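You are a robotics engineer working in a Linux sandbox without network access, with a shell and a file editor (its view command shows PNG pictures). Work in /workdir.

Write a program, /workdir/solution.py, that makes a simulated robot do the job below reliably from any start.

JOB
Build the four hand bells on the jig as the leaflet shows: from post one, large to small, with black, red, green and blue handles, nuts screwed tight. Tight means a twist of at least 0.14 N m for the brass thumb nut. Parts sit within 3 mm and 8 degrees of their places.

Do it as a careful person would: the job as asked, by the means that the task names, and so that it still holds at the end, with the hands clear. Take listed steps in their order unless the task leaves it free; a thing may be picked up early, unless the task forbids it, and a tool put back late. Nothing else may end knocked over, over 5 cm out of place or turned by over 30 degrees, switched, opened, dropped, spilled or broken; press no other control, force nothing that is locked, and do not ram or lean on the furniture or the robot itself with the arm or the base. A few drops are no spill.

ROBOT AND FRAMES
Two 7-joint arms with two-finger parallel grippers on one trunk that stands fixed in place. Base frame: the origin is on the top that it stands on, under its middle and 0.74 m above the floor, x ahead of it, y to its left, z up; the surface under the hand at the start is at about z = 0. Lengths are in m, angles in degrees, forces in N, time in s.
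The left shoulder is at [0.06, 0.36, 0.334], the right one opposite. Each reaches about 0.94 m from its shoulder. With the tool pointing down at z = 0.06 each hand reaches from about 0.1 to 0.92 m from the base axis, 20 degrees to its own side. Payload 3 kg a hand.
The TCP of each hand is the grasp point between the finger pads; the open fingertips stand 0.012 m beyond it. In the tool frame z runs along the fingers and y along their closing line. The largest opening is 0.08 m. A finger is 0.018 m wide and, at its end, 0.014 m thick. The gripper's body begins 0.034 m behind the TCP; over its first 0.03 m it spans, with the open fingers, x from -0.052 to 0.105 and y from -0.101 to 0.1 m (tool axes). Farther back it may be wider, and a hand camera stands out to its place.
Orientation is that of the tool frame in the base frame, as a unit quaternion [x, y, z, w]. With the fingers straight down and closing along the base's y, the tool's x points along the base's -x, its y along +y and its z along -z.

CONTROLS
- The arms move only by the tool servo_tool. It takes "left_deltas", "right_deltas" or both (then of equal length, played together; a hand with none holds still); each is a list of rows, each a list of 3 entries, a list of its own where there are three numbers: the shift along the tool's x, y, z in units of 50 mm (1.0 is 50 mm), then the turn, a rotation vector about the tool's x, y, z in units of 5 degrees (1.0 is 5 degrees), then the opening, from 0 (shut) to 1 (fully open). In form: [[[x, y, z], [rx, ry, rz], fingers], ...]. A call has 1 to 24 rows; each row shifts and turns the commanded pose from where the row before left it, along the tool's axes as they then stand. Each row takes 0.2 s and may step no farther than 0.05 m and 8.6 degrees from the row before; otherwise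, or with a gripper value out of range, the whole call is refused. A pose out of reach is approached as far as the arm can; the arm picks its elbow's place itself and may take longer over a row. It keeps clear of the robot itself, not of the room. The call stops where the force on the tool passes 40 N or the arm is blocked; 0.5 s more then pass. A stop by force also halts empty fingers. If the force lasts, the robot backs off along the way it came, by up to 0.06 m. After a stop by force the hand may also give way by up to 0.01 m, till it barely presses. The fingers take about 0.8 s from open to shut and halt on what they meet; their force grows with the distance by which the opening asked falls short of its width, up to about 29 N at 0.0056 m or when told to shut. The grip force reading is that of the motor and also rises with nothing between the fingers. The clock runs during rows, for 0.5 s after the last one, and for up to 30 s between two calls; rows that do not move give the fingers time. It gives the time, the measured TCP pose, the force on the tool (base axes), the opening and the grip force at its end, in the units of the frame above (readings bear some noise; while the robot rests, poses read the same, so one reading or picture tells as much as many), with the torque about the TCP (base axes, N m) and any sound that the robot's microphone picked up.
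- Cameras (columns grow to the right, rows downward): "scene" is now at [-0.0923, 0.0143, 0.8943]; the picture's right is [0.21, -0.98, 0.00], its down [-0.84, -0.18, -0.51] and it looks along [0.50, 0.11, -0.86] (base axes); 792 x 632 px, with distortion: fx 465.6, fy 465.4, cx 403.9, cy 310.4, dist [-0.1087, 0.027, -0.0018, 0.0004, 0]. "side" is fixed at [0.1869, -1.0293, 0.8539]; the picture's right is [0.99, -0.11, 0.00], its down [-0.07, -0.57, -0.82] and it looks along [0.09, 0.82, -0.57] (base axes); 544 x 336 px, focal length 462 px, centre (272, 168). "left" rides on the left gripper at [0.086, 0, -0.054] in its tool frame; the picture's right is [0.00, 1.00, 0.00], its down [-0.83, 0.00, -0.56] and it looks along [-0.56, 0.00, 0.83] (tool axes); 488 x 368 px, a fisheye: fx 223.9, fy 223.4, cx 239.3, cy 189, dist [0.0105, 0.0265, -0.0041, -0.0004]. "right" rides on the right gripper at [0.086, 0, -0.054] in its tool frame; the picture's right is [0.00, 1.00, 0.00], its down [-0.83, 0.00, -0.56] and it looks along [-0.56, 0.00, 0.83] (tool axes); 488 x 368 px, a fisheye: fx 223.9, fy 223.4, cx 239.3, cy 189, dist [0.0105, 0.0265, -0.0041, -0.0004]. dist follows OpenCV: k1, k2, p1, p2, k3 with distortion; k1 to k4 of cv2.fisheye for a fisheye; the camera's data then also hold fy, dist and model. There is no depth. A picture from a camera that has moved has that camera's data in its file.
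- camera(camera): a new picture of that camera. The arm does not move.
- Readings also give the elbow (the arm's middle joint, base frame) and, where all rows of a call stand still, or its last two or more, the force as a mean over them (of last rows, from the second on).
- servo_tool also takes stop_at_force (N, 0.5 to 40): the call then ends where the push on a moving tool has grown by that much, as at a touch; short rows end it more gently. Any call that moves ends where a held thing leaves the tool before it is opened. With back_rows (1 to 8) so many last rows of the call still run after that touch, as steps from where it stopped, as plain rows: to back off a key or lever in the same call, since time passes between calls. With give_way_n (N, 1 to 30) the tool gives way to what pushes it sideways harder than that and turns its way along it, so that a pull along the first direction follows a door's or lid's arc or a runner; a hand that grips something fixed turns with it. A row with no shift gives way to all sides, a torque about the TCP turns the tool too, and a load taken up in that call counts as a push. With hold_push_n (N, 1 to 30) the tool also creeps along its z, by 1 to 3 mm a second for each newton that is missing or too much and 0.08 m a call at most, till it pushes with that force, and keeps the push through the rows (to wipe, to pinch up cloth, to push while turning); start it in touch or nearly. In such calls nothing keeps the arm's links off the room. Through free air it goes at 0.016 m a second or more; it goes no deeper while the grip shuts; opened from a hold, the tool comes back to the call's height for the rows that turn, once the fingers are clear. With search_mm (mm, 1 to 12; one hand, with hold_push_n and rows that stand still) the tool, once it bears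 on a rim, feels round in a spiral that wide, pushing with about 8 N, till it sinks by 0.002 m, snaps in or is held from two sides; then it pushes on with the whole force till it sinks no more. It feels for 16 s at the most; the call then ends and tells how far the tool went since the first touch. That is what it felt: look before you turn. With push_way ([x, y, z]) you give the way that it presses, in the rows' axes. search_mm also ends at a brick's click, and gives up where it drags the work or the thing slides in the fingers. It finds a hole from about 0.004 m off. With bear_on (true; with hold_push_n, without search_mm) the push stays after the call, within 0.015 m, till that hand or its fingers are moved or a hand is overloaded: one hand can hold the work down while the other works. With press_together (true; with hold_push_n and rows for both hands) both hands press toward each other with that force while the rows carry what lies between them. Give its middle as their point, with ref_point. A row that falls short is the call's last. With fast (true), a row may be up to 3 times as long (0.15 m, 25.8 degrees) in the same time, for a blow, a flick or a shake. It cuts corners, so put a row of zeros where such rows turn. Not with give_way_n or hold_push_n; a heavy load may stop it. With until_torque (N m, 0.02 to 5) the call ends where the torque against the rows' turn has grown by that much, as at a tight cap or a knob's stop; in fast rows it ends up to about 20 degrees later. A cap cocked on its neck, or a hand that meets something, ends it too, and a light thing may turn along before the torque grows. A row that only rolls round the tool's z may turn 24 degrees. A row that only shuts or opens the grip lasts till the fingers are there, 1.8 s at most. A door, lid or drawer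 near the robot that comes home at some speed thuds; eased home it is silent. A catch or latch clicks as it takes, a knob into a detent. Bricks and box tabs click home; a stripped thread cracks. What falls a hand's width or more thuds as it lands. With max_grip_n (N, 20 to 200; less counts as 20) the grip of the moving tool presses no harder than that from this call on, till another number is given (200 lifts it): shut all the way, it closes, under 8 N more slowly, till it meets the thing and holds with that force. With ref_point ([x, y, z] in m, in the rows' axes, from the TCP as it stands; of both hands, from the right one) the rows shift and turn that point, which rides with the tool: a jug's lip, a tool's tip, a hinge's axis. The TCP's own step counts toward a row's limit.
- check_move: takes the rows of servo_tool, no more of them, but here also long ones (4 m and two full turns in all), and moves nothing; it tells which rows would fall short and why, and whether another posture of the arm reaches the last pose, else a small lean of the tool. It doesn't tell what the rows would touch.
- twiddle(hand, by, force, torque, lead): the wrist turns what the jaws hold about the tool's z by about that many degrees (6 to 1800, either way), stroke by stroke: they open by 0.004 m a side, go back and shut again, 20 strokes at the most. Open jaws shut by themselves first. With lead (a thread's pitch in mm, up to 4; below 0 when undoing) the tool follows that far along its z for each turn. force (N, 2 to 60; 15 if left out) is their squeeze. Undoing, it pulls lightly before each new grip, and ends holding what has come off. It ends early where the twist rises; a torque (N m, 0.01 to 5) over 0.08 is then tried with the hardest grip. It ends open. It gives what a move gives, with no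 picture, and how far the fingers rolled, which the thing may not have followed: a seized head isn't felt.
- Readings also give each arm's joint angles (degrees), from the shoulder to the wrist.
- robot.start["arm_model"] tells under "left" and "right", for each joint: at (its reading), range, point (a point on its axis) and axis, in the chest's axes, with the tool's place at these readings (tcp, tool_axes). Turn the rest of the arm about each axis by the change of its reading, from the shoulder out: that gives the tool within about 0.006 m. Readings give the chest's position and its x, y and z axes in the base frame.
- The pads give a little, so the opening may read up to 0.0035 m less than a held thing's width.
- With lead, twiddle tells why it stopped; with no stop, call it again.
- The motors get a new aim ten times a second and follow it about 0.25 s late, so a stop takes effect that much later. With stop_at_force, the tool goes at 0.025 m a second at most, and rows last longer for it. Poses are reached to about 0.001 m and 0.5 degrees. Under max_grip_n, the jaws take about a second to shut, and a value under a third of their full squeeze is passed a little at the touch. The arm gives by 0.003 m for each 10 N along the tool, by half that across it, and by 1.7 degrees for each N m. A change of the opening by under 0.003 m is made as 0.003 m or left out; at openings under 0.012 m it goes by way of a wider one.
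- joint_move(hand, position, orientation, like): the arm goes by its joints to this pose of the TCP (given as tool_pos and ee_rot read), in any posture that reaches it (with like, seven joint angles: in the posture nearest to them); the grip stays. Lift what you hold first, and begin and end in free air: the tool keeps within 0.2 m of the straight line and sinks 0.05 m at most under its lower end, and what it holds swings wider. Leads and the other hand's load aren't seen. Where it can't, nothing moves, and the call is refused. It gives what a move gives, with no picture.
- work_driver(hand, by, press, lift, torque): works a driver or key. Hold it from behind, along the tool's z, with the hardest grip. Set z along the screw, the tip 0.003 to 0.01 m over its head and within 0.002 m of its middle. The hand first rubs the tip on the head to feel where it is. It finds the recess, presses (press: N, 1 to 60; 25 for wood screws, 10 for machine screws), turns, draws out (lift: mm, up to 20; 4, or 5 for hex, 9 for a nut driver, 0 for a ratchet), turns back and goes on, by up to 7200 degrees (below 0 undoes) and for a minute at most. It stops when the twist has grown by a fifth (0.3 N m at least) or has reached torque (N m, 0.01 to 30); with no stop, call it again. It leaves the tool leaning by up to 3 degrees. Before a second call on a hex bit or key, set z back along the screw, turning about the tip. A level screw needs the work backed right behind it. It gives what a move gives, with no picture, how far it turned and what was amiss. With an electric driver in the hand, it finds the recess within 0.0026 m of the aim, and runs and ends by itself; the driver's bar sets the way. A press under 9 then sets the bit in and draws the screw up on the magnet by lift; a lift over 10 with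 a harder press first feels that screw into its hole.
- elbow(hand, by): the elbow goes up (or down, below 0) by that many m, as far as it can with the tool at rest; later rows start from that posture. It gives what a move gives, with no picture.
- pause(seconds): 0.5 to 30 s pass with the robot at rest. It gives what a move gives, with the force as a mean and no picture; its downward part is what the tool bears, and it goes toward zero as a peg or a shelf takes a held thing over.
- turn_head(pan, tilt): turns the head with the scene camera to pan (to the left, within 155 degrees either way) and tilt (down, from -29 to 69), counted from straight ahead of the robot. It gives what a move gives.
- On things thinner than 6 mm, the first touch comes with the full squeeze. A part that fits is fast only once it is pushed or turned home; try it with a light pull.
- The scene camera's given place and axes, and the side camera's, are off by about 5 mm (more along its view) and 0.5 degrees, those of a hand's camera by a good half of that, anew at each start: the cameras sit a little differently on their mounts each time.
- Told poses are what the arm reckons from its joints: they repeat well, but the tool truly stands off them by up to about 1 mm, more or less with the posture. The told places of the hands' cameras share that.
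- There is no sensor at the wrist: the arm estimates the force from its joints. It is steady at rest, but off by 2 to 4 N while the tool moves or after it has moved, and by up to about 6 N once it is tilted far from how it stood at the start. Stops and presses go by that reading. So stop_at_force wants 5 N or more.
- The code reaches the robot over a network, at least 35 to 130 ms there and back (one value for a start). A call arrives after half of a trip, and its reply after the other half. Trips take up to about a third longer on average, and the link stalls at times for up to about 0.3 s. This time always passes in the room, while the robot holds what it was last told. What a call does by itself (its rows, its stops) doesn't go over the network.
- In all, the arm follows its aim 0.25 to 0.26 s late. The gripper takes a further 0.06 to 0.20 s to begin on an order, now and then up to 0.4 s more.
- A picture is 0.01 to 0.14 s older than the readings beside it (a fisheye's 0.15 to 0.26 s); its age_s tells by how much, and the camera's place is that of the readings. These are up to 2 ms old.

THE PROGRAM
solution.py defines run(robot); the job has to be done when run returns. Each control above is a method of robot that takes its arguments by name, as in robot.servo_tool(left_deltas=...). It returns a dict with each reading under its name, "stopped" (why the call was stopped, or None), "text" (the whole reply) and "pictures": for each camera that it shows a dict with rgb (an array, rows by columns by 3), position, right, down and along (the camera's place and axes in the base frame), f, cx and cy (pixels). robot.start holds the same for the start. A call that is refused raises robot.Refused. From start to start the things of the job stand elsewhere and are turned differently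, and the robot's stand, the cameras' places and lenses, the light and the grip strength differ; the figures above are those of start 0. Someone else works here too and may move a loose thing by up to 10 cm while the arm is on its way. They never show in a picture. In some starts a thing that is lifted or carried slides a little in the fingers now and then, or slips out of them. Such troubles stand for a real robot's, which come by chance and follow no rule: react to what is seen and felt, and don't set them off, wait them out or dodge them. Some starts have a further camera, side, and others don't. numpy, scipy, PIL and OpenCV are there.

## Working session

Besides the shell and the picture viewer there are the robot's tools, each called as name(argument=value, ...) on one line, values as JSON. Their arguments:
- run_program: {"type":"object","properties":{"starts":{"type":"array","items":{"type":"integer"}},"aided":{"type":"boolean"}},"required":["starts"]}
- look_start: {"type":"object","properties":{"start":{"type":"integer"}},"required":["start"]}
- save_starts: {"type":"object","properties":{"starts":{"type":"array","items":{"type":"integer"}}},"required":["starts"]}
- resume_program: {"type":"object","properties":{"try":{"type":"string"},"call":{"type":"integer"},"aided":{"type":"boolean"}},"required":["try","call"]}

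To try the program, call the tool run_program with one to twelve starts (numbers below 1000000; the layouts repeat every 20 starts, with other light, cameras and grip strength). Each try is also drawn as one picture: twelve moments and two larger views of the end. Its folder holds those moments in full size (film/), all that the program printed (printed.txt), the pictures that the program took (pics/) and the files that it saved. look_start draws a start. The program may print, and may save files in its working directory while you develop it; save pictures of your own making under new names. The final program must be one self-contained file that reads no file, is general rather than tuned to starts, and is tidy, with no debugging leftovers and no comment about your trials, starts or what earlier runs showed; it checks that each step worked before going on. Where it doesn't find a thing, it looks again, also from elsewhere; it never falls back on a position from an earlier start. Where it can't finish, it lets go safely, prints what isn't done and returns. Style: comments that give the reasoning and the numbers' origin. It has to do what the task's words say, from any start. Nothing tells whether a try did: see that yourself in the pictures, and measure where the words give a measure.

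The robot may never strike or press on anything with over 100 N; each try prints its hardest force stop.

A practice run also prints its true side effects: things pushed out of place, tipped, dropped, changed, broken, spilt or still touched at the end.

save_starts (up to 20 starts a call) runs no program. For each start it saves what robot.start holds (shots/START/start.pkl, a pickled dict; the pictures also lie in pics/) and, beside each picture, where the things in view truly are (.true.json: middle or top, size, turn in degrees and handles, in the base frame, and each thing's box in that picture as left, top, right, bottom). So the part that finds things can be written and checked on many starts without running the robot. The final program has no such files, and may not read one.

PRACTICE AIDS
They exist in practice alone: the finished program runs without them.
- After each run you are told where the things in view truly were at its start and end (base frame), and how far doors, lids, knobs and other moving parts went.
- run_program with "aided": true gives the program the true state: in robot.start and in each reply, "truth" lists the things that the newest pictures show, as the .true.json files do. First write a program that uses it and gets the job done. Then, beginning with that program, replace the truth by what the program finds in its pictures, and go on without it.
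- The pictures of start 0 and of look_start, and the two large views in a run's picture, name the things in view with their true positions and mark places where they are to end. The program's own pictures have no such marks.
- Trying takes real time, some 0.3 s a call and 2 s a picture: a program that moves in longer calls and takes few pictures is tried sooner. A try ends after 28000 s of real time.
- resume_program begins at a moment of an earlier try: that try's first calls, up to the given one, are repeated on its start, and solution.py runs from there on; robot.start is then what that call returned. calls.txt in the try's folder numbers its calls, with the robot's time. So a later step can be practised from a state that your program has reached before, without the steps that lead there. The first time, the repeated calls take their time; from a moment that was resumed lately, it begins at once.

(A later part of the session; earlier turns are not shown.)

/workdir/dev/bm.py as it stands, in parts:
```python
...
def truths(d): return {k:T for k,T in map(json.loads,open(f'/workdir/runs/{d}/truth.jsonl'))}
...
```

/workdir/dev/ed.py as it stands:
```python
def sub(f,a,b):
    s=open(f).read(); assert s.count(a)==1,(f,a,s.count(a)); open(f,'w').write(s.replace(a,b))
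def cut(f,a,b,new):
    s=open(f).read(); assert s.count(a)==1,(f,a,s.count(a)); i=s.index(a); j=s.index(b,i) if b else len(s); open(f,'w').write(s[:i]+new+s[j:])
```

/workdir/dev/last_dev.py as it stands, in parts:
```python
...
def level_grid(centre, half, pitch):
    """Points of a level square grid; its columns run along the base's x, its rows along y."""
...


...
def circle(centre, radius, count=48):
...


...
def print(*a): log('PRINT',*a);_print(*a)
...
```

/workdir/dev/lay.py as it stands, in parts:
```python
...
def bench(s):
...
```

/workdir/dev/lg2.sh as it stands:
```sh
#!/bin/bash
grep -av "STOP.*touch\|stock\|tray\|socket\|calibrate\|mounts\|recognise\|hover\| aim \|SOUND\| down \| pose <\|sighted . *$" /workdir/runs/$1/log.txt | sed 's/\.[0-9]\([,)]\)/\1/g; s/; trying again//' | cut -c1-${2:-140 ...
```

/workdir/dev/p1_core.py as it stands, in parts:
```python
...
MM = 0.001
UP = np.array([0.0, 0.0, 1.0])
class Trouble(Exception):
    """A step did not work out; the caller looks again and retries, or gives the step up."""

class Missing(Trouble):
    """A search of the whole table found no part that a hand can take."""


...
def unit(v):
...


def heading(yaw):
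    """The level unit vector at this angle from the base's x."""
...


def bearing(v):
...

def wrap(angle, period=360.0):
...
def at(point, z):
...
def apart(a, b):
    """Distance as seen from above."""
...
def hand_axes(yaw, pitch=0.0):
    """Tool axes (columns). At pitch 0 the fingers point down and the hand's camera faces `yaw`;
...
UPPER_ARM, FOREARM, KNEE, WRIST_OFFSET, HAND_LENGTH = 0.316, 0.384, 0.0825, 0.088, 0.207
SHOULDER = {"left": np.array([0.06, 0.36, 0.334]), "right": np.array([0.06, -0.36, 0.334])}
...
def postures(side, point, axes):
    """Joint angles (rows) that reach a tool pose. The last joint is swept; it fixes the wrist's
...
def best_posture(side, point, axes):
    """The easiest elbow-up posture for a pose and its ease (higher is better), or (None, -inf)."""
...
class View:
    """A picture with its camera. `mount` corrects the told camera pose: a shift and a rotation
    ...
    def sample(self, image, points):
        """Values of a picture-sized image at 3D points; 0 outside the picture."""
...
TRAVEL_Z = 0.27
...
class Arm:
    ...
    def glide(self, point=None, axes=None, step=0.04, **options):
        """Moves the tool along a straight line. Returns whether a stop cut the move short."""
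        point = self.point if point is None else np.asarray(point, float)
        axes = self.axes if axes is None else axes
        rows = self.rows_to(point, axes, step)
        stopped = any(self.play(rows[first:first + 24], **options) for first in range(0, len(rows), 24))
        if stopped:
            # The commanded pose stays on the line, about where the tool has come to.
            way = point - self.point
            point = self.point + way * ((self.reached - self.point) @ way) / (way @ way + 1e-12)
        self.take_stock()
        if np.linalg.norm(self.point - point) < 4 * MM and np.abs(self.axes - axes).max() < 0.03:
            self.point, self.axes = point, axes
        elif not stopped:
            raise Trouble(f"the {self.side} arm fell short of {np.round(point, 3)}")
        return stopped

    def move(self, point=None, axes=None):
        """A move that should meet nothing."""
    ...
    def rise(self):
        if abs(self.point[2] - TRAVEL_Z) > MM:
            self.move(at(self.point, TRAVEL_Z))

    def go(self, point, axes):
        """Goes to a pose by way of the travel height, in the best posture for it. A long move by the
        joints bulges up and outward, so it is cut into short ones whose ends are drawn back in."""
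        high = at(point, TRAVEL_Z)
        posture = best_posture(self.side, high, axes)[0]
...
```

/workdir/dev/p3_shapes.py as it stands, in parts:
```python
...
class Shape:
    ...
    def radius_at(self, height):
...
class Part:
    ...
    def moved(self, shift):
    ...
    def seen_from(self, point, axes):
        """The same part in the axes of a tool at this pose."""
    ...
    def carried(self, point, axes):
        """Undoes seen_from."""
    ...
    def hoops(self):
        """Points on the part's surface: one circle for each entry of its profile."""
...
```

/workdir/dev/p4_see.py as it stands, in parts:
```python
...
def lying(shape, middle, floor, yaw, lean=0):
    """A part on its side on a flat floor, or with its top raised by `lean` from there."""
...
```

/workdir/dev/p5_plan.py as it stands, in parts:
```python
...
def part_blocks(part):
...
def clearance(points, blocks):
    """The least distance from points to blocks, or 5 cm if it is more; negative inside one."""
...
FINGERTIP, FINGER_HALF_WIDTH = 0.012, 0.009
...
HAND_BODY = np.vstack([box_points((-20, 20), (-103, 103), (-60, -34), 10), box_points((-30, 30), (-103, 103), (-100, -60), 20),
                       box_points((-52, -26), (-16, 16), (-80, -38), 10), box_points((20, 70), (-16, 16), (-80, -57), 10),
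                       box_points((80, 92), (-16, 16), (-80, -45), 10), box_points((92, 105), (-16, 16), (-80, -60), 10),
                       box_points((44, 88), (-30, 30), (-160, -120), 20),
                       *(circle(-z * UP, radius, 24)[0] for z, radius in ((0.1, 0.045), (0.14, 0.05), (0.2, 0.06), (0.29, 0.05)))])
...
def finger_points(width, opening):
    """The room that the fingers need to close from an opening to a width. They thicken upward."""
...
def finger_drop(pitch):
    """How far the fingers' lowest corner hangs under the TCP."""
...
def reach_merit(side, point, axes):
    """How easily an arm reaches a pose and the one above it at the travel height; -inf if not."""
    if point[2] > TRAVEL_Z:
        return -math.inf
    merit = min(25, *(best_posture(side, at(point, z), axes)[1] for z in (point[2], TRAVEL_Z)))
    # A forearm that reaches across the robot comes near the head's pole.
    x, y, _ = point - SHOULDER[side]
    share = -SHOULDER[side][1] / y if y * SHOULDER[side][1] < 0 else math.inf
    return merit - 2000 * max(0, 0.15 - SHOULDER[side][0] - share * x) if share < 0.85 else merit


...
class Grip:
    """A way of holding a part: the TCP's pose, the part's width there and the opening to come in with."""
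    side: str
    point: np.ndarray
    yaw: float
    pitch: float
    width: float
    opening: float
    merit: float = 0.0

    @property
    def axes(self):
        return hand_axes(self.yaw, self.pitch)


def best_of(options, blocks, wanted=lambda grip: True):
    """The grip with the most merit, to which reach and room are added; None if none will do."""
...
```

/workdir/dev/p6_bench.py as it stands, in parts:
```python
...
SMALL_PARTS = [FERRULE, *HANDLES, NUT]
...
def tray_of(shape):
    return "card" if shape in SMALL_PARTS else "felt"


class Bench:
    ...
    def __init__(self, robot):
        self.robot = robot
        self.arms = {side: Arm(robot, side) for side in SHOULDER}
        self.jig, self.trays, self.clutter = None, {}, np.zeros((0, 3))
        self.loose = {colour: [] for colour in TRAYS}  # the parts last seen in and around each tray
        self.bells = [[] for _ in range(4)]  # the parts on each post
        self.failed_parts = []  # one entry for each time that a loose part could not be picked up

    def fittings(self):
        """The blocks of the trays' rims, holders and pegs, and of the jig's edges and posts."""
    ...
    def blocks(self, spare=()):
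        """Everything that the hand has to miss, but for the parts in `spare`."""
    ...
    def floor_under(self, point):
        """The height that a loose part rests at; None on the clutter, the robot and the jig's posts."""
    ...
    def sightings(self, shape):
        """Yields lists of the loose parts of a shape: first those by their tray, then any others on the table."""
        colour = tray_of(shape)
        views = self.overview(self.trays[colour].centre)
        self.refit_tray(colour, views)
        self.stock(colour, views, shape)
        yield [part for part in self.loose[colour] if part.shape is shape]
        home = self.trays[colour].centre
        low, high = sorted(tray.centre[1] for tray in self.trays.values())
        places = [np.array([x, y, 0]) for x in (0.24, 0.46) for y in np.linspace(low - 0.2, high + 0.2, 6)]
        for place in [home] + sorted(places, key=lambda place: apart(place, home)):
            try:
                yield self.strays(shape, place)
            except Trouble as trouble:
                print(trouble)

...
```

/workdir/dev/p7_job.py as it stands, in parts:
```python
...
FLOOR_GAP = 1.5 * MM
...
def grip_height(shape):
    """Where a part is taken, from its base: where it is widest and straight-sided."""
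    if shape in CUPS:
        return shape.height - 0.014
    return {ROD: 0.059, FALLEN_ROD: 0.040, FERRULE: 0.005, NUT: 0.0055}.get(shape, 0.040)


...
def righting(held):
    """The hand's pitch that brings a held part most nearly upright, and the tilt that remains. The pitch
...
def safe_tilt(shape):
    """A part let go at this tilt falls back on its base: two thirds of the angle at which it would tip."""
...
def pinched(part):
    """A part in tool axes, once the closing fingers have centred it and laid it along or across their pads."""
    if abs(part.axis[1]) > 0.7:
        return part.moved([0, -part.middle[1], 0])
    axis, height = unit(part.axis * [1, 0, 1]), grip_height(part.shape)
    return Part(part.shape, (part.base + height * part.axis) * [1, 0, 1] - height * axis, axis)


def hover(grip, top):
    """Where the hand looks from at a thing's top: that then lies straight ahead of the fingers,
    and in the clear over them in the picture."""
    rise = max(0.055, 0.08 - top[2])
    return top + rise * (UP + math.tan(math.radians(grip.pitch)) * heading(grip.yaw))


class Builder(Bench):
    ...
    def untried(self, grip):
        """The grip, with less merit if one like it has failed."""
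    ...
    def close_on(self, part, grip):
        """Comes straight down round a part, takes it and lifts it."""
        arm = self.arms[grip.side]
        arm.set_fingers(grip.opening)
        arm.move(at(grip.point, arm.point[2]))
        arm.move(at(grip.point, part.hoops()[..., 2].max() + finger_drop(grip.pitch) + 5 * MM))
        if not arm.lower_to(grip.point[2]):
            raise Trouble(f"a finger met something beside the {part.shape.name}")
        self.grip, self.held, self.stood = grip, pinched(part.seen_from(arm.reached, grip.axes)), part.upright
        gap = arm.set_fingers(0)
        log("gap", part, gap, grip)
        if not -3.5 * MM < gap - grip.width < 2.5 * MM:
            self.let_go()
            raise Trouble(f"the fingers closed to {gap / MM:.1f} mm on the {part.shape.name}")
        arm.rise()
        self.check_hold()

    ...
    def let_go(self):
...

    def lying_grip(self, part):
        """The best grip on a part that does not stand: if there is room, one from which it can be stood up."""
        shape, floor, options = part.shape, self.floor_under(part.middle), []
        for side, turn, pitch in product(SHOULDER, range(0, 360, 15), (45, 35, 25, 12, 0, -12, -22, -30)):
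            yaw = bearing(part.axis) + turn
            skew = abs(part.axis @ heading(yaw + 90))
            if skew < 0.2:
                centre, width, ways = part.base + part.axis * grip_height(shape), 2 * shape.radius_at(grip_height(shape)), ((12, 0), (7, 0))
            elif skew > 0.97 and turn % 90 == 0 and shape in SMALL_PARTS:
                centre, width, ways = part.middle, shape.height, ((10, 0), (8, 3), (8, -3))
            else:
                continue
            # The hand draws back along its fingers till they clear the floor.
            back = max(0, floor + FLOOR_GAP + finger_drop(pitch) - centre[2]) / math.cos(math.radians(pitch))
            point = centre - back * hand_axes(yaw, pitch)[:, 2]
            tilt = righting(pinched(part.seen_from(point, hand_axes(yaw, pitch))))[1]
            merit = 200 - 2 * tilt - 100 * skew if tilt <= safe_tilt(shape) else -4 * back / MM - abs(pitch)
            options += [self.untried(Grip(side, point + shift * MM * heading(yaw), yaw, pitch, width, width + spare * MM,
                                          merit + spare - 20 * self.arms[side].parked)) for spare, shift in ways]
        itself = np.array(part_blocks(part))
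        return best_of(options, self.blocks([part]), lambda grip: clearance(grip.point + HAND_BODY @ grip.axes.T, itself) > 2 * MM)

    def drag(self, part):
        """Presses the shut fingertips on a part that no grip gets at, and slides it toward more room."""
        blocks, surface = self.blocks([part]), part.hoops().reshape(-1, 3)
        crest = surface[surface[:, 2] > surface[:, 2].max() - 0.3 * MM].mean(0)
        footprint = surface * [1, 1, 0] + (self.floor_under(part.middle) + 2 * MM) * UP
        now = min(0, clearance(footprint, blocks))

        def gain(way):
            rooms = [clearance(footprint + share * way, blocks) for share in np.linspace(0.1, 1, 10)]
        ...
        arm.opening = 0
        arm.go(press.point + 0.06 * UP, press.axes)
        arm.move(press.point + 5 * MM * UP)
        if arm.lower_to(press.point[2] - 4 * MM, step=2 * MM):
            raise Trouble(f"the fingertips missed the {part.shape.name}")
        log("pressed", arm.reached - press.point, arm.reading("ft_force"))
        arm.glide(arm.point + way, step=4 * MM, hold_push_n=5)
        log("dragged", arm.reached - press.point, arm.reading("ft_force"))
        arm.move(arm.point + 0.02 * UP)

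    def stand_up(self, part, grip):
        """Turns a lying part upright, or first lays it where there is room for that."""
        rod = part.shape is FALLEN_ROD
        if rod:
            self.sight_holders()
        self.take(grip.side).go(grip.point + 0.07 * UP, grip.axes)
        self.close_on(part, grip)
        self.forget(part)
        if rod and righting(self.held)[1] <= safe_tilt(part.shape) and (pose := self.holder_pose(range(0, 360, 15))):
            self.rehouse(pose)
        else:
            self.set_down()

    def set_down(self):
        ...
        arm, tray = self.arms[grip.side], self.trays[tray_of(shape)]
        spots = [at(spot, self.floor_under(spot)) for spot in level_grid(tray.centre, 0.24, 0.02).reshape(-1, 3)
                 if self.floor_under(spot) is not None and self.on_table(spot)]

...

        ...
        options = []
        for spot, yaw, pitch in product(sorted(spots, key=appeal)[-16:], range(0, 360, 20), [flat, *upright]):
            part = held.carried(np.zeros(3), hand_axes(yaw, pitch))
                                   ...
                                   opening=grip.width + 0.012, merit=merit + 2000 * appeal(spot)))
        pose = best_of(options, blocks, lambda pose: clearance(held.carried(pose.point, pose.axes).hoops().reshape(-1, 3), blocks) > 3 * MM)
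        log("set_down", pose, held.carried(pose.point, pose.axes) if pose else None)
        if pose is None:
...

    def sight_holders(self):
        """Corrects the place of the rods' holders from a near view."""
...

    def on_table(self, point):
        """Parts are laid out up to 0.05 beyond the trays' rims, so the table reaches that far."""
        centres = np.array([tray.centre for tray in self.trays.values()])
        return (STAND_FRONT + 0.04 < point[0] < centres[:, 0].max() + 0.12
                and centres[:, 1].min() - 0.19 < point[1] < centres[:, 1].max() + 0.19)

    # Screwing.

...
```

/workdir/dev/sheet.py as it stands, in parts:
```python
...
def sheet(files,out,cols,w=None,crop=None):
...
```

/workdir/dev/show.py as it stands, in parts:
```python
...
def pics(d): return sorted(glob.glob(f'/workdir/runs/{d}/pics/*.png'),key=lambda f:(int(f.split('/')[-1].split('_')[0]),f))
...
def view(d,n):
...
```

```bash
cd /workdir/dev; ./lg2.sh 027_start0 | grep -v "gap rod\|chosen rod@([0-9,]*) " | head -90
```

```text
c59 p11 jig (295,190,0) -90.0000
c75 p13 sighted 0 rod@(429,420,46) rod@(428,470,46) rod@(429,519,46) rod@(430,570,46)
c86 p14 DROP rod@(429,419,46) (0.27, -0.02, -0)
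c88 p14 PRINT the rod slipped out of the fingers
c95 p16 sighted 0 rod@(428,469,46) rod@(429,519,46) rod@(430,570,46)
c106 p17 DROP rod@(429,469,46) (0.27, -0.012, 0.006)
c108 p17 PRINT the rod slipped out of the fingers
c115 p19 sighted 0 rod@(429,519,46) rod@(430,570,46)
c126 p20 DROP rod@(429,519,46) (0.25, -0.04, -0.18)
c129 p20 PRINT the rod slipped out of the fingers
c136 p22 sighted 0 rod@(430,570,46)
c147 p23 DROP rod@(429,569,46) (0.22, -0.12, -0.05)
c150 p23 PRINT the rod slipped out of the fingers
c165 p27 sighted 1 rod@(344,513,16)ax-10/96 rod@(383,474,25)ax2/56 rod@(409,307,12)ax179/96
c178 p30 closely 3 rod@(344,513,16)ax-10/96 rod@(343,513,18)ax-10/96 0.4717
c178 p30 chosen rod@(343,513,18)ax-10/96 None
c191 p33 closely 3 rod@(383,474,25)ax2/56 rod@(383,476,27)ax-1/58 0.3544
c191 p33 chosen rod@(383,476,27)ax-1/58 None
c212 p36 closely 3 rod@(409,307,12)ax179/96 rod@(411,309,12)ax177/96 0.1917
c212 p36 drag rod@(343,513,18)ax-10/96 (-34,-20,0) 0.0126 <l (362,512,39) y105 p0 o0 m98>
c224 p36 pressed (0,0,-0) [0, 1, 2.5]
c225 p36 dragged (-34,-18,-0) [2, 2, 4.3]
c235 p38 sighted 0 rod@(427,471,46)
c246 p39 PRINT the fingers closed to 0.0 mm on the rod
c255 p41 sighted 0 rod@(427,472,46)
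c265 p42 PRINT the fingers closed to 0.0 mm on the rod
c273 p44 sighted 0 rod@(427,471,46)
c277 p45 PRINT the rod is not where it was seen
c285 p47 sighted 0 rod@(427,472,46)
c289 p48 PRINT the rod is not where it was seen
c297 p50 sighted 0 rod@(427,471,46)
c305 p52 sighted 1 rod@(320,498,18)ax-11/96 rod@(381,469,26)ax5/61 rod@(409,307,12)ax179/96
c317 p55 closely 3 rod@(320,498,18)ax-11/96 rod@(319,499,18)ax-11/96 0.4632
c317 p55 chosen rod@(319,499,18)ax-11/96 None
c330 p58 closely 3 rod@(381,469,26)ax5/61 rod@(381,470,26)ax5/59 0.3570
c330 p58 chosen rod@(381,470,26)ax5/59 None
c351 p61 closely 3 rod@(409,307,12)ax179/96 rod@(411,308,12)ax177/96 0.1878
c351 p61 drag rod@(319,499,18)ax-11/96 (-14,-14,0) 0.0119 <l (337,500,39) y300 p0 o0 m91>
c363 p61 pressed (-0,0,0) [-0, 1, 1.9]
c364 p61 dragged (-13,-14,-0) [2, 1, 5.6]
c384 p65 sighted 1 rod@(317,494,15)ax-7/96 rod@(383,470,7)ax-11/43
c398 p68 closely 3 rod@(383,470,7)ax-11/43 rod@(382,471,10)ax-11/43 0.3280
c398 p68 chosen rod@(382,471,10)ax-11/43 None
c411 p71 closely 3 rod@(317,494,15)ax-7/96 rod@(316,496,18)ax-9/96 0.4898
c411 p71 chosen rod@(316,496,18)ax-9/96 None
c411 p71 drag rod@(382,471,10)ax-11/43 (-20,34,0) 0.0077 <l (444,455,89) y30 p0 o0 m125>
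c416 p71 PRINT the fingertips missed the rod
c432 p75 sighted 1 rod@(317,495,18)ax-8/96 rod@(377,472,7)ax-18/48 rod@(390,343,16)ax-171/94
c453 p78 closely 3 rod@(390,343,16)ax-171/94 rod@(391,340,7)ax177/72 0.2808
c474 p81 closely 3 rod@(317,495,18)ax-8/96 rod@(316,496,18)ax-8/96 0.4959
c474 p81 chosen rod@(316,496,18)ax-8/96 None
c488 p84 closely 3 rod@(377,472,7)ax-18/48 rod@(376,473,10)ax-18/48 0.3270
c488 p84 chosen rod@(376,473,10)ax-18/48 None
c488 p84 drag rod@(316,496,18)ax-8/96 (-14,-14,0) 0.0124 <l (334,497,39) y330 p0 o0 m107>
c493 p84 pressed (0,1,-0) [1, 2, 2.8]
c494 p84 dragged (-14,-13,-0) [1, 1, 3.8]
c514 p88 sighted 1 rod@(308,494,18)ax-22/96 rod@(378,471,6)ax-17/44 rod@(409,307,12)ax179/96
c527 p91 closely 3 rod@(308,494,18)ax-22/96 rod@(308,495,16)ax-22/82 0.3355
c527 p91 chosen rod@(308,495,16)ax-22/82 None
c541 p94 closely 3 rod@(378,471,6)ax-17/44 rod@(376,472,11)ax-17/49 0.3490
c541 p94 chosen rod@(376,472,11)ax-17/49 None
c541 p94 drag rod@(308,495,16)ax-22/82 (17,10,0) 0.0083 <l (385,460,42) y0 p0 o0 m114>
c546 p94 pressed (-0,0,1) [1, 0, 2.7]
c547 p94 dragged (16,9,4) [-6, -1, 9.2]
c564 p98 sighted 1 rod@(321,498,18)ax-20/96 rod@(393,480,8)ax-21/39 rod@(422,466,31)ax163/100 rod@(390,343,15)ax-172/91 rod@(409,308,12)ax-1
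c576 p101 closely 3 rod@(393,480,8)ax-21/39 rod@(392,480,10)ax-21/42 0.3578
c576 p101 chosen rod@(392,480,10)ax-21/42 None
c589 p104 closely 3 rod@(422,466,31)ax163/100 rod@(322,496,11)ax-17/77 0.3601
c589 p104 chosen rod@(322,496,11)ax-17/77 None
c603 p107 closely 3 rod@(321,498,18)ax-20/96 rod@(322,497,12)ax-17/77 0.3643
c603 p107 chosen rod@(322,497,12)ax-17/77 None
c623 p110 closely 3 rod@(390,343,15)ax-172/91 rod@(391,339,5)ax176/70 0.2750
c623 p110 drag rod@(392,480,10)ax-21/42 (-34,20,0) 0.0095 <l (451,457,89) y60 p0 o0 m105>
c636 p110 PRINT the fingertips missed the rod
c652 p114 sighted 1 rod@(326,493,18)ax-22/96 rod@(388,480,8)ax-26/48 rod@(390,345,17)ax-170/94
c665 p117 closely 3 rod@(326,493,18)ax-22/96 rod@(325,494,18)ax-22/96 0.3483
c665 p117 chosen rod@(325,494,18)ax-22/96 None
c678 p120 closely 3 rod@(388,480,8)ax-26/48 rod@(389,481,10)ax-26/45 0.3619
c678 p120 chosen rod@(389,481,10)ax-26/45 None
c678 p120 drag rod@(325,494,18)ax-22/96 (-5,19,0) 0.0090 <l (340,483,39) y300 p0 o0 m91>
c683 p120 pressed (0,1,0) [-1, 0, 3.5]
c684 p120 dragged (-5,19,-0) [0, 0, 2.0]
c702 p124 sighted 1 rod@(328,504,18)ax-5/96 rod@(389,483,7)ax-30/48 rod@(390,344,18)ax-167/98 rod@(408,307,12)ax179/96
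c715 p127 closely 3 rod@(328,504,18)ax-5/96 rod@(327,506,18)ax-7/96 0.5166
c715 p127 chosen rod@(327,506,18)ax-7/96 None
c728 p130 closely 3 rod@(389,483,7)ax-30/48 rod@(390,484,8)ax-29/45 0.3763
c728 p130 chosen rod@(390,484,8)ax-29/45 None
c728 p130 drag rod@(327,506,18)ax-7/96 (-21,-21,0) 0.0138 <l (345,508,39) y90 p0 o0 m111>
c733 p130 pressed (0,0,0) [0, 1, 4.1]
c734 p130 dragged (-21,-20,1) [1, 0, 8.4]
```

```bash
cd /workdir/dev; python - <<'E'
from bm import *
d='027_start0'
TT=truths(d)
for n in (26,53,136): print(n,[(t['centre'],t['tilt']) for t in TT[n] if 'rod' in t['name']])
ims=[cv2.resize(bgr(view(d,n).rgb)[30:300,60:420],None,fx=1.6,fy=1.6) for n in (26,28,34,38)]
sheet(ims,'a.png',2,576)
E
./lg2.sh 027_start0 | tail -12
```

```text
26 [([0.387, 0.506, 0.013], 96), ([0.349, 0.342, 0.02], 71), ([0.421, 0.476, 0.05], 59), ([0.365, 0.317, 0.018], 77)]
53 [([0.363, 0.492, 0.013], 96), ([0.349, 0.342, 0.02], 71), ([0.419, 0.473, 0.049], 60), ([0.365, 0.317, 0.018], 77)]
136 [([0.372, 0.485, 0.013], 96), ([0.349, 0.342, 0.02], 71), ([0.417, 0.469, 0.041], 46), ([0.365, 0.317, 0.018], 77)]
c1517 p282 closely 3 rod@(323,503,18)ax-3/96 rod@(323,504,17)ax-5/89 0.4716
c1517 p282 chosen rod@(323,504,17)ax-5/89 None
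c1530 p285 closely 3 rod@(388,494,16)ax-43/82 rod@(390,492,12)ax-44/68 0.3921
c1530 p285 chosen rod@(390,492,12)ax-44/68 None
c1530 p285 drag rod@(323,504,17)ax-5/89 (-21,-21,0) 0.0143 <l (340,506,39) y210 p0 o0 m97>
c1535 p285 pressed (0,0,-0) [-1, 1, 4.5]
c1536 p285 dragged (-20,-20,0) [0, 0, 8.1]
c1538 p285 PRINT the left arm fell short of [0.32  0.485 0.27 ]
c1539 p285 PRINT Stopped: the left arm fell short of [0.32  0.485 0.27 ]
c1540 p285 PRINT Stopped: the left arm fell short of [0.32  0.486 0.27 ]
c1540 p285 PRINT Not done: bell 1 lacks: rod; bell 2 lacks: rod; bell 3 lacks: rod; bell 4 lacks: rod
c1540 p285 cpu 1139.4931
```

View /workdir/dev/a.png

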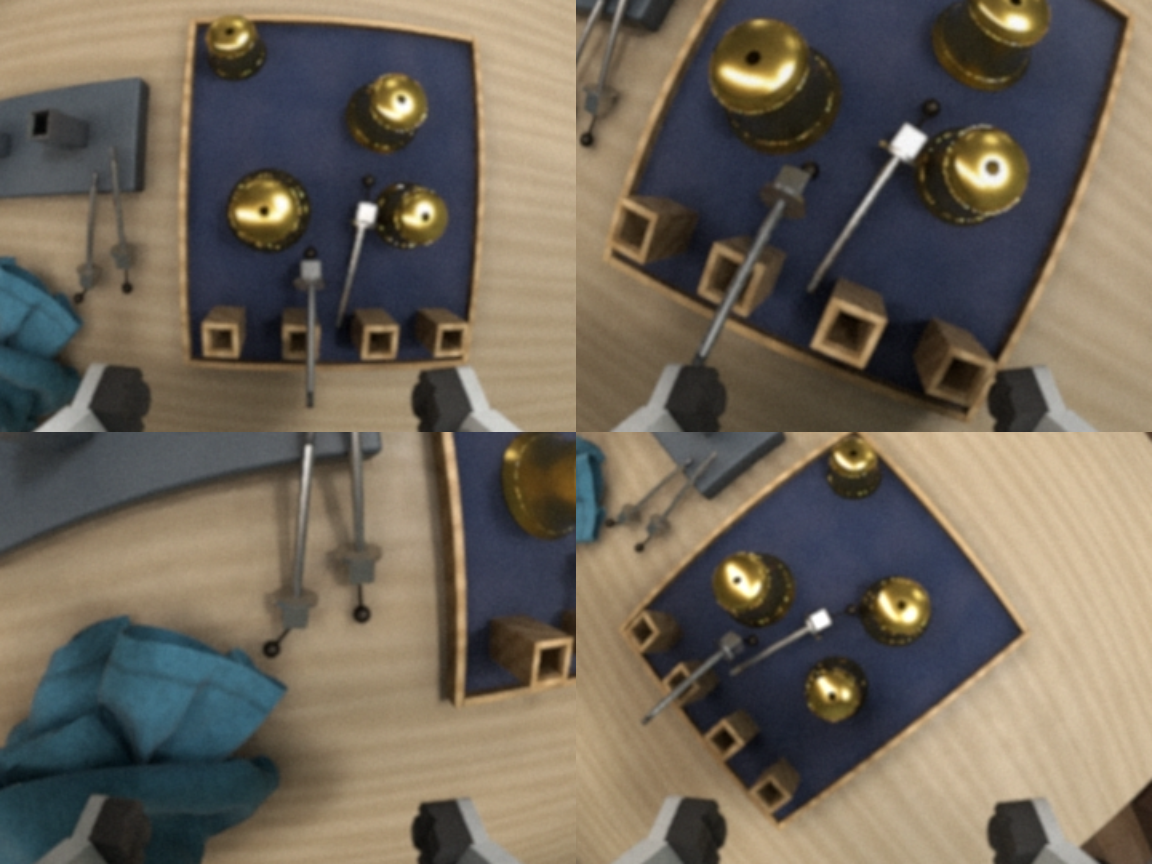

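```bash
cd /workdir/dev; tail -5 ../runs/027_start0/calls.txt | cut -c1-330; grep -a "recognise rod" ../runs/027_start0/log.txt | awk '{print $2,$NF}' | tr '\n' ' '; echo; cat ../runs/023_start*/log.txt | grep -a "recognise rod" | awk '{print $NF}' | sort | head -5 | tr '\n' ' '; ls ../runs/027_start0
python - <<'E'
from ed import *
f='p7_job.py'
sub(f,'''    axis, height = unit(part.axis * [1, 0, 1]), grip_height(part.shape)
''','''    axis, height = unit(part.axis * [1, 0, 1]), -part.base @ part.axis
''')
sub(f,'{ROD: 0.059, FALLEN_ROD: 0.040, FERRULE','{ROD: 0.059, FALLEN_ROD: 0.045, FERRULE')
cut(f,'    def lying_grip','        itself =','''    def lying_grip(self, part):
        """The best grip on a part that does not stand: if there is room, one from which it can be stood up."""
        shape, floor, options = part.shape, self.floor_under(part.middle), []
        heights = grip_height(shape) + np.array([0, -10, -19, 10, 20, 30] if shape is FALLEN_ROD else [0]) * MM
        for side, turn, pitch, height in product(SHOULDER, range(0, 360, 15), (45, 35, 25, 12, 0, -12, -22, -30), heights):
            yaw = bearing(part.axis) + turn
            skew = abs(part.axis @ heading(yaw + 90))
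            if skew < 0.2:
                centre, width, ways = part.base + part.axis * height, 2 * shape.radius_at(height), ((12, 0), (7, 0))
            elif skew > 0.97 and turn % 90 == 0 and shape in SMALL_PARTS:
                centre, width, ways = part.middle, shape.height, ((10, 0), (8, 3), (8, -3))
            else:
                continue
            # The hand draws back along its fingers till they clear the floor.
            back = max(0, floor + FLOOR_GAP + finger_drop(pitch) - centre[2]) / math.cos(math.radians(pitch))
            point = centre - back * hand_axes(yaw, pitch)[:, 2]
            held = pinched(part.seen_from(point, hand_axes(yaw, pitch)))
            tilt = righting(held)[1]
            merit = 200 - 2 * tilt - 100 * skew if tilt <= safe_tilt(shape) and height >= heights[0] - 0.01 else -4 * back / MM - abs(pitch)
            options += [self.untried(Grip(side, point + shift * MM * heading(yaw), yaw, pitch, width, width + spare * MM,
                                          merit + spare - abs(height - heights[0]) / MM - 20 * self.arms[side].parked)) for spare, shift in ways]
''')
E
cat > t2.py <<'E'
from lay import *
import random,collections
random.seed(1)
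C=collections.Counter()
for s in range(0,20,2):
    b,T=bench(s);tray=b.trays['felt'];B=b.blocks()
    for k in range(8):
        while True:
            inside=k<5
            m=tray.point(random.uniform(-.1,.07),random.uniform(-.1,.1),0) if inside else np.array([random.uniform(.2,.45),random.uniform(0,.36),0])
            fl=b.floor_under(m)
            if fl is None: continue
            p=lying(FALLEN_ROD,m,fl,random.uniform(0,360))
            if clearance(p.hoops().reshape(-1,3)+[0,0,.0005],B)>0: break
        g=b.lying_grip(p)
        C[inside,'none' if g is None else 'right' if righting(pinched(p.seen_from(g.point,g.axes)))[1]<2 else 'move']+=1
print(C)
E
time python t2.py
```

```text
1536 3318.7 s servo_tool
1537 3319.7 s servo_tool
1538 3321.0 s servo_tool
1539 3322.0 s servo_tool
1540 3322.8 s servo_tool
p14 0.7609 p17 0.7883 p20 0.8409 p23 0.8157 p39 0.7071 p42 0.7077 p45 0.7255 p48 0.6801 
0.3654 0.4297 0.4430 0.4491 0.4874 calls.txt
film
film.png
log.txt
pics
printed.txt
solution.py
truth.jsonl
Counter({(True, 'none'): 30, (True, 'move'): 16, (False, 'none'): 13, (False, 'move'): 11, (False, 'right'): 6, (True, 'right'): 4})
real	0m47.029s
user	0m43.730s
sys	0m3.456s
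```

```bash
cd /workdir/dev; python - <<'E'
from bm import *
ims=[]
for d in ('027_start0','023_start16'):
    v=View(pic([f for f in pics(d) if 'scene' in f][1]))
    g=level_grid(np.array([.35,.1,0]),1.0,.003)[:,140:500]
    im=bgr(v.sample(v.rgb,g)).transpose(1,0,2)[::-1,::-1].copy()
    for y in np.arange(-.8,1.05,.2):
        for x in np.arange(0,.81,.2):
            c=(int((1.1-y)/.003),int((g[0,-1,0]-x)/.003));cv2.circle(im,c,2,(0,0,255),-1)
        cv2.putText(im,f'{y:.1f}',(c[0]-10,350),0,.4,(0,255,255))
    ims.append(im)
cv2.imwrite('a.png',np.vstack(ims))
E
```

```text
(no output)
```

View /workdir/dev/a.png

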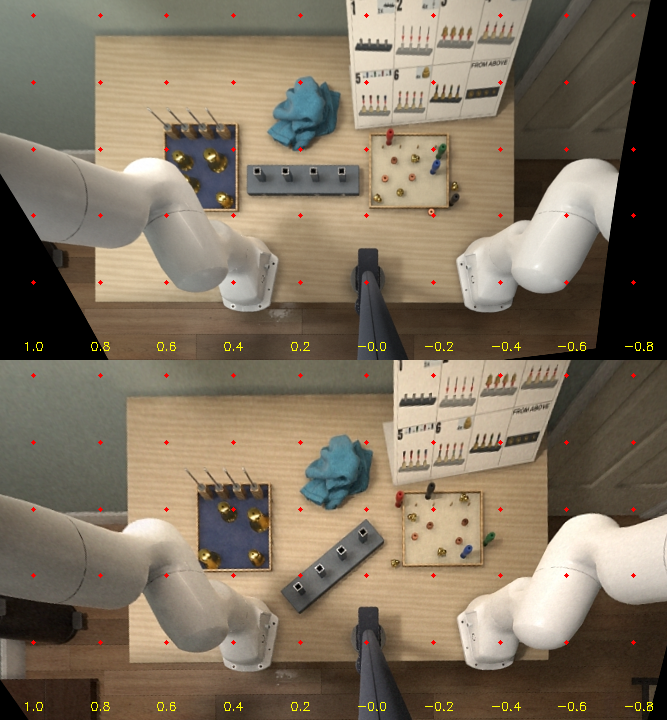

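```bash
cd /workdir/dev; python - <<'E'
from lib import *
for p in ((.34,.506,.27),(.34,.506,.039),(.32,.486,.039),(.32,.486,.15),(.32,.486,.27)):
    q,e=best_posture('left',np.array(p),hand_axes(210));print(p,q,e)
q=postures('left',np.array((.32,.486,.27)),hand_axes(210));print(q[(abs(q[:,2])<90)&(abs(q[:,4])<90)][::2].round())
E
```

```text
(0.34, 0.506, 0.27) [ -29.82  -38.69    2.42  164.07    1.86   54.61 -179.  ] 24.036989652099788
(0.34, 0.506, 0.039) [ -62.99   13.62   21.36  163.87  -55.33    5.99 -137.  ] 14.463538480134714
(0.32, 0.486, 0.039) [ -54.96   11.58   13.06  167.27  -61.19    2.97 -131.  ] 7.427778250871741
(0.32, 0.486, 0.15) None -inf
(0.32, 0.486, 0.27) [ -26.05  -45.37    0.22  168.02    0.18   57.35 -176.  ] 14.883392059320544
[[ -70.  -60.   45.  165.   41.   71. -209.]
 [ -62.  -55.   38.  166.   34.   66. -203.]
 [ -54.  -51.   30.  167.   26.   63. -197.]
 [ -46.  -48.   22.  167.   19.   60. -191.]
 [ -38.  -46.   14.  168.   12.   58. -185.]
 [ -30.  -45.    5.  168.    4.   57. -179.]
 [ -22.  -45.   -4.  168.   -4.   57. -173.]
 [ -14.  -46.  -13.  168.  -11.   58. -167.]
 [  -6.  -48.  -22.  167.  -19.   60. -161.]
 [   2.  -51.  -30.  167.  -26.   62. -155.]
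 [  10.  -55.  -38.  166.  -33.   66. -149.]
 [  18.  -60.  -45.  165.  -40.   71. -143.]
 [  26.  -67.  -51.  164.  -47.   77. -137.]
 [  33.  -76.  -56.  163.  -53.   86. -131.]
 [  41.  -87.  -59.  162.  -60.   96. -125.]
 [  49. -101.  -61.  160.  -65.  110. -119.]
 [  59. -116.  -59.  159.  -70.  125. -113.]
 [  73. -132.  -52.  158.  -75.  143. -107.]
 [  92. -145.  -38.  156.  -77.  159. -101.]
 [ 115. -151.  -20.  155.  -77.  170.  -95.]
 [ 131. -152.   -6.  153.  -75.  177.  -89.]
 [ 140. -152.    2.  152.  -71. -179.  -83.]
 [ 145. -151.    7.  150.  -67. -177.  -77.]
 [ 149. -151.    9.  149.  -62. -175.  -71.]
 [ 151. -150.   10.  148.  -57. -174.  -65.]
 [ 152. -150.   10.  146.  -52. -173.  -59.]
 [ 153. -150.   10.  145.  -47. -173.  -53.]
 [ 153. -149.   10.  144.  -42. -172.  -47.]
 [ 154. -149.    9.  143.  -37. -172.  -41.]
 [ 154. -149.    8.  142.  -32. -172.  -35.]
 [ 154. -148.    7.  141.  -27. -172.  -29.]
 [ 154. -148.    6.  141.  -22. -172.  -23.]
 [ 154. -148.    5.  140.  -17. -171.  -17.]
 [ 154. -148.    3.  140.  -12. -171.  -11.]
 [ 154. -148.    2.  139.   -8. -171.   -5.]
 [ 154. -148.    1.  139.   -3. -171.    1.]
 [ 154. -148.   -1.  139.    2. -171.    7.]
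 [ 154. -148.   -2.  139.    7. -171.   13.]
 [ 154. -148.   -3.  140.   12. -171.   19.]
 [ 154. -148.   -5.  140.   17. -171.   25.]
 [ 154. -148.   -6.  141.   22. -172.   31.]
 [ 154. -148.   -7.  141.   27. -172.   37.]
 [ 154. -149.   -8.  142.   32. -172.   43.]
 [ 154. -149.   -9.  143.   37. -172.   49.]
 [ 155. -149.  -10.  144.   42. -172.   55.]
 [ 155. -149.  -10.  145.   47. -173.   61.]
 [ 156. -150.  -10.  146.   52. -173.   67.]
 [ 158. -150.  -10.  147.   57. -174.   73.]
 [ 160. -151.   -9.  149.   62. -175.   79.]
 [ 163. -151.   -7.  150.   66. -176.   85.]
 [ 168. -152.   -3.  152.   71. -179.   91.]
 [ 177. -152.    5.  153.   75.  178.   97.]
 [-167. -151.   19.  155.   77.  171.  103.]
 [-145. -145.   37.  156.   77.  159.  109.]
 [-125. -133.   52.  157.   75.  143.  115.]]
```

```bash
cd /workdir/dev; python - <<'E'
from ed import *
f='p1_core.py'
sub(f,'''class Missing(Trouble):''','''class Short(Trouble):
    """An arm did not get to where it was sent."""


class Missing(Trouble):''')
sub(f,'raise Trouble(f"the {self.side} arm fell short','raise Short(f"the {self.side} arm fell short')
sub(f,'''        if abs(self.point[2] - TRAVEL_Z) > MM:
            self.move(at(self.point, TRAVEL_Z))
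''','''        try:
            if abs(self.point[2] - TRAVEL_Z) > MM:
                self.move(at(self.point, TRAVEL_Z))
        except Short:
            # Close to its base the arm folds up on the way; farther out it has room.
            self.move(at(self.point + 0.08 * heading(bearing(self.point - SHOULDER[self.side])), TRAVEL_Z))
''')
f='p5_plan.py'
sub(f,'''    """How easily an arm reaches a pose and the one above it at the travel height; -inf if not."""''','''    """How easily an arm reaches a pose from the travel height; -inf if it cannot. It is folded
    most where its wrist passes the shoulder's height."""''')
sub(f,'''    merit = min(25, *(best_posture(side, at(point, z), axes)[1] for z in (point[2], TRAVEL_Z)))
''','''    merit = 25
    for z in (point[2], max(point[2], SHOULDER[side][2] + HAND_LENGTH * axes[2, 2]), TRAVEL_Z):
        merit = min(merit, best_posture(side, at(point, z), axes)[1])
        if merit == -math.inf:
            return merit
''')
sub(f,'''    merit: float = 0.0
''','''    merit: float = 0.0
    rights: bool = False  # whether a lying part can be stood up from this grip
''')
f='p7_job.py'
sub(f,'if abs(part.axis[1]) > 0.7:','if abs(part.axis[1]) > 0.95:')
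sub(f,'def hover(','''def lying_holds(part):
    """Yields the ways to close on a part that does not stand: the hand's yaw, the height on the part's
    axis, the part's width there, the opening to come in with, and the sine of the skew between them."""
    shape = part.shape
    rod = shape is FALLEN_ROD
    for turn, along in product(range(0, 360, 15), (0, -10, -19, 10, 20, 30) if rod else (0,)):
        yaw, height = bearing(part.axis) + turn, grip_height(shape) + along * MM
        width, skew = 2 * shape.radius_at(height), abs(part.axis @ heading(yaw + 90))
        # Fingers that close askew on a thin rod turn it till it lies along their pads.
        if skew < (0.9 if rod else 0.2):
            yield yaw, height, width, (width + 2 * FINGER_HALF_WIDTH * skew) / math.sqrt(1 - skew ** 2), skew
        elif skew > 0.97 and turn % 90 == 0 and shape in SMALL_PARTS:
            yield yaw, shape.height / 2, shape.height, shape.height, skew


def hover(''')
cut(f,'    def lying_grip','    def drag','''    def lying_grip(self, part, must_right=False):
        """The best grip on a part that does not stand: if there is room, one from which it can be stood up."""
        shape, floor, options = part.shape, self.floor_under(part.middle), []
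        for yaw, height, width, span, skew in lying_holds(part):
            centre, off_mark = part.base + height * part.axis, (height - grip_height(shape)) / MM
            for pitch in (0,) if 0.2 < skew < 0.95 else (45, 35, 25, 12, 0, -12, -22, -30):
                # The hand draws back along its fingers till they clear the floor.
                axes = hand_axes(yaw, pitch)
                back = max(0, floor + FLOOR_GAP + finger_drop(pitch) - centre[2]) / math.cos(math.radians(pitch))
                point = centre - back * axes[:, 2]
                tilt = righting(pinched(part.seen_from(point, axes)))[1]
                rights = skew < 0.2 and tilt <= safe_tilt(shape) and off_mark > -15
                merit = (200 - 2 * tilt - 100 * skew if rights else -4 * back / MM - abs(pitch) - 20 * skew) - abs(off_mark)
                ways = ((12, 0), (7, 0)) if skew < 0.95 else ((10, 0), (8, 3), (8, -3))
                options += [self.untried(Grip(side, point + shift * MM * heading(yaw), yaw, pitch, width, span + spare * MM,
                                              merit + spare - 20 * self.arms[side].parked, rights))
                            for side, (spare, shift) in product(SHOULDER, ways) if rights or not must_right]
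        itself = np.array(part_blocks(part))

        def passes(grip):
            hand = np.vstack([HAND_BODY, finger_points(grip.opening, grip.opening)])
            return clearance(grip.point + hand @ grip.axes.T, itself) > 1.5 * MM

        return best_of(options, self.blocks([part]), passes)

''')
sub(f,'''        rod = part.shape is FALLEN_ROD
        if rod:
            self.sight_holders()''','''        into_holder = part.shape is FALLEN_ROD and grip.rights
        if into_holder:
            self.sight_holders()''')
sub(f,'if rod and righting(self.held)[1] <= safe_tilt(part.shape) and (pose :=','if into_holder and (pose :=')
sub(f,'''        pose = best_of(options, blocks, lambda pose: clearance(held.carried(pose.point, pose.axes).hoops().reshape(-1, 3), blocks) > 3 * MM)
''','''
        def leads_on(pose):
            part = held.carried(pose.point, pose.axes)
            return (clearance(part.hoops().reshape(-1, 3), blocks) > 3 * MM
                    and (pose.pitch in upright or self.lying_grip(part, must_right=True)))

        pose = best_of(options, blocks, leads_on)
''')
cut(f,'''        spots = [at(spot, self.floor_under(spot)) for spot in level_grid(tray.centre''','''        tilts =''','''        # The palm is long and low when it is pitched, so what is tall has to be farther off than a rim.
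        tall = blocks[blocks[:, -1] > 0.025]

        def appeal(spot):
            room = min(clearance(spot[None], blocks) - shape.radius, 0.035) + 0.3 * clearance(circle(at(spot, 0), 0.06)[0], tall)
            return room - 0.1 * apart(spot, tray.centre) - 0.3 * max(0, 0.4 - apart(spot, SHOULDER[grip.side]))

        spots = []
        for spot in sorted(level_grid(tray.centre, 0.3, 0.015).reshape(-1, 3), key=appeal, reverse=True):
            if self.on_table(spot) and self.floor_under(spot) is not None and all(apart(spot, other) > 0.025 for other in spots):
                spots.append(at(spot, self.floor_under(spot)))
''')
sub(f,'product(sorted(spots, key=appeal)[-16:], range','product(spots[:16], range')
sub(f,'''        self.let_go()
        arm.move(arm.point + 0.06 * UP)
''','''        self.let_go()
        self.shifted = held.carried(pose.point, pose.axes)
        arm.move(arm.point + 0.06 * UP)
''')
cut(f,'    def on_table','    # Screwing','''    def on_table(self, point):
        """The table ends 0.32 to the side of each tray's middle, and at the wall."""
        low, high = sorted(tray.centre[1] for tray in self.trays.values())
        return STAND_FRONT + 0.04 < point[0] < 0.62 and low - 0.24 < point[1] < high + 0.24

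''')
sub(f,'''        arm.move(arm.point + 0.02 * UP)
''','''        self.shifted = part.moved(way)
        arm.move(arm.point + 0.02 * UP)
''')
f='p6_bench.py'
sub(f,'''could not be picked up
''','''could not be picked up
        self.shifted = None  # the last part that was set down or slid aside
''')
sub(f,'''        home = self.trays[colour].centre
        low''','''        if self.shifted and self.shifted.shape.name == shape.name:
            shifted, self.shifted = self.shifted, None
            yield [shifted]
        home = self.trays[colour].centre
        low''')
sub(f,'return "card" if shape in SMALL_PARTS else "felt"','return "card" if shape in SMALL_PARTS else "felt"')
E
sed -i "s/'right' if righting(pinched(p.seen_from(g.point,g.axes)))\[1\]<2/'right' if g.rights/" t2.py; time python t2.py
```

```text
Counter({(True, 'none'): 33, (False, 'move'): 14, (True, 'move'): 13, (False, 'none'): 10, (False, 'right'): 6, (True, 'right'): 4})
real	1m30.599s
user	1m24.206s
sys	0m6.354s
```

```bash
cd /workdir/dev; cat > t2.py <<'E'
from lay import *
import random,collections,sys
random.seed(1)
out=[]
for s in range(int(sys.argv[1]),20,4):
    b,T=bench(s);tray=b.trays['felt'];B=b.blocks()
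    for k in range(8):
        while True:
            inside=k<5
            m=tray.point(random.uniform(-.1,.07),random.uniform(-.1,.1),0) if inside else np.array([random.uniform(.2,.45),random.uniform(0,.36),0])
            fl=b.floor_under(m)
            if fl is None: continue
            p=lying(FALLEN_ROD,m,fl,random.uniform(0,360))
            if clearance(p.hoops().reshape(-1,3)+[0,0,.0005],B)>0: break
        g=b.lying_grip(p)
        if g is None:
            keep=b.loose['felt'];b.loose['felt']=[];g2=b.lying_grip(p);b.loose['felt']=keep
            rad=p.middle-SHOULDER['left']
            out.append(f"{'in' if inside else 'out'} r{apart(rad,[0,0])*1e3:.0f} a{wrap(bearing(p.axis)-bearing(rad)):.0f} {'cupsfree' if g2 else 'X'}")
print('; '.join(out))
E
python t2.py 0 & python t2.py 2; wait
```

```text
in r285 a-131 cupsfree; in r256 a130 cupsfree; in r243 a-19 cupsfree; in r245 a149 cupsfree; in r358 a81 cupsfree; in r291 a107 cupsfree; out r522 a-35 X; in r281 a24 cupsfree; in r235 a144 cupsfree; in r290 a-153 cupsfree; in r215 a-135 cupsfree; in r263 a86 cupsfree; in r344 a96 cupsfree; in r251 a-70 cupsfree; in r246 a1 cupsfree
in r256 a130 cupsfree; in r243 a-19 cupsfree; in r245 a149 cupsfree; in r229 a58 cupsfree; out r367 a128 X; in r291 a107 cupsfree; in r276 a-18 cupsfree; in r252 a-57 cupsfree; out r349 a166 X; in r281 a24 cupsfree; in r241 a63 cupsfree; in r273 a-133 cupsfree; in r221 a137 cupsfree; out r280 a157 X; in r353 a-59 cupsfree; in r251 a-70 cupsfree; in r246 a1 cupsfree; in r253 a120 X; in r197 a96 cupsfree; in r260 a-143 cupsfree
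```

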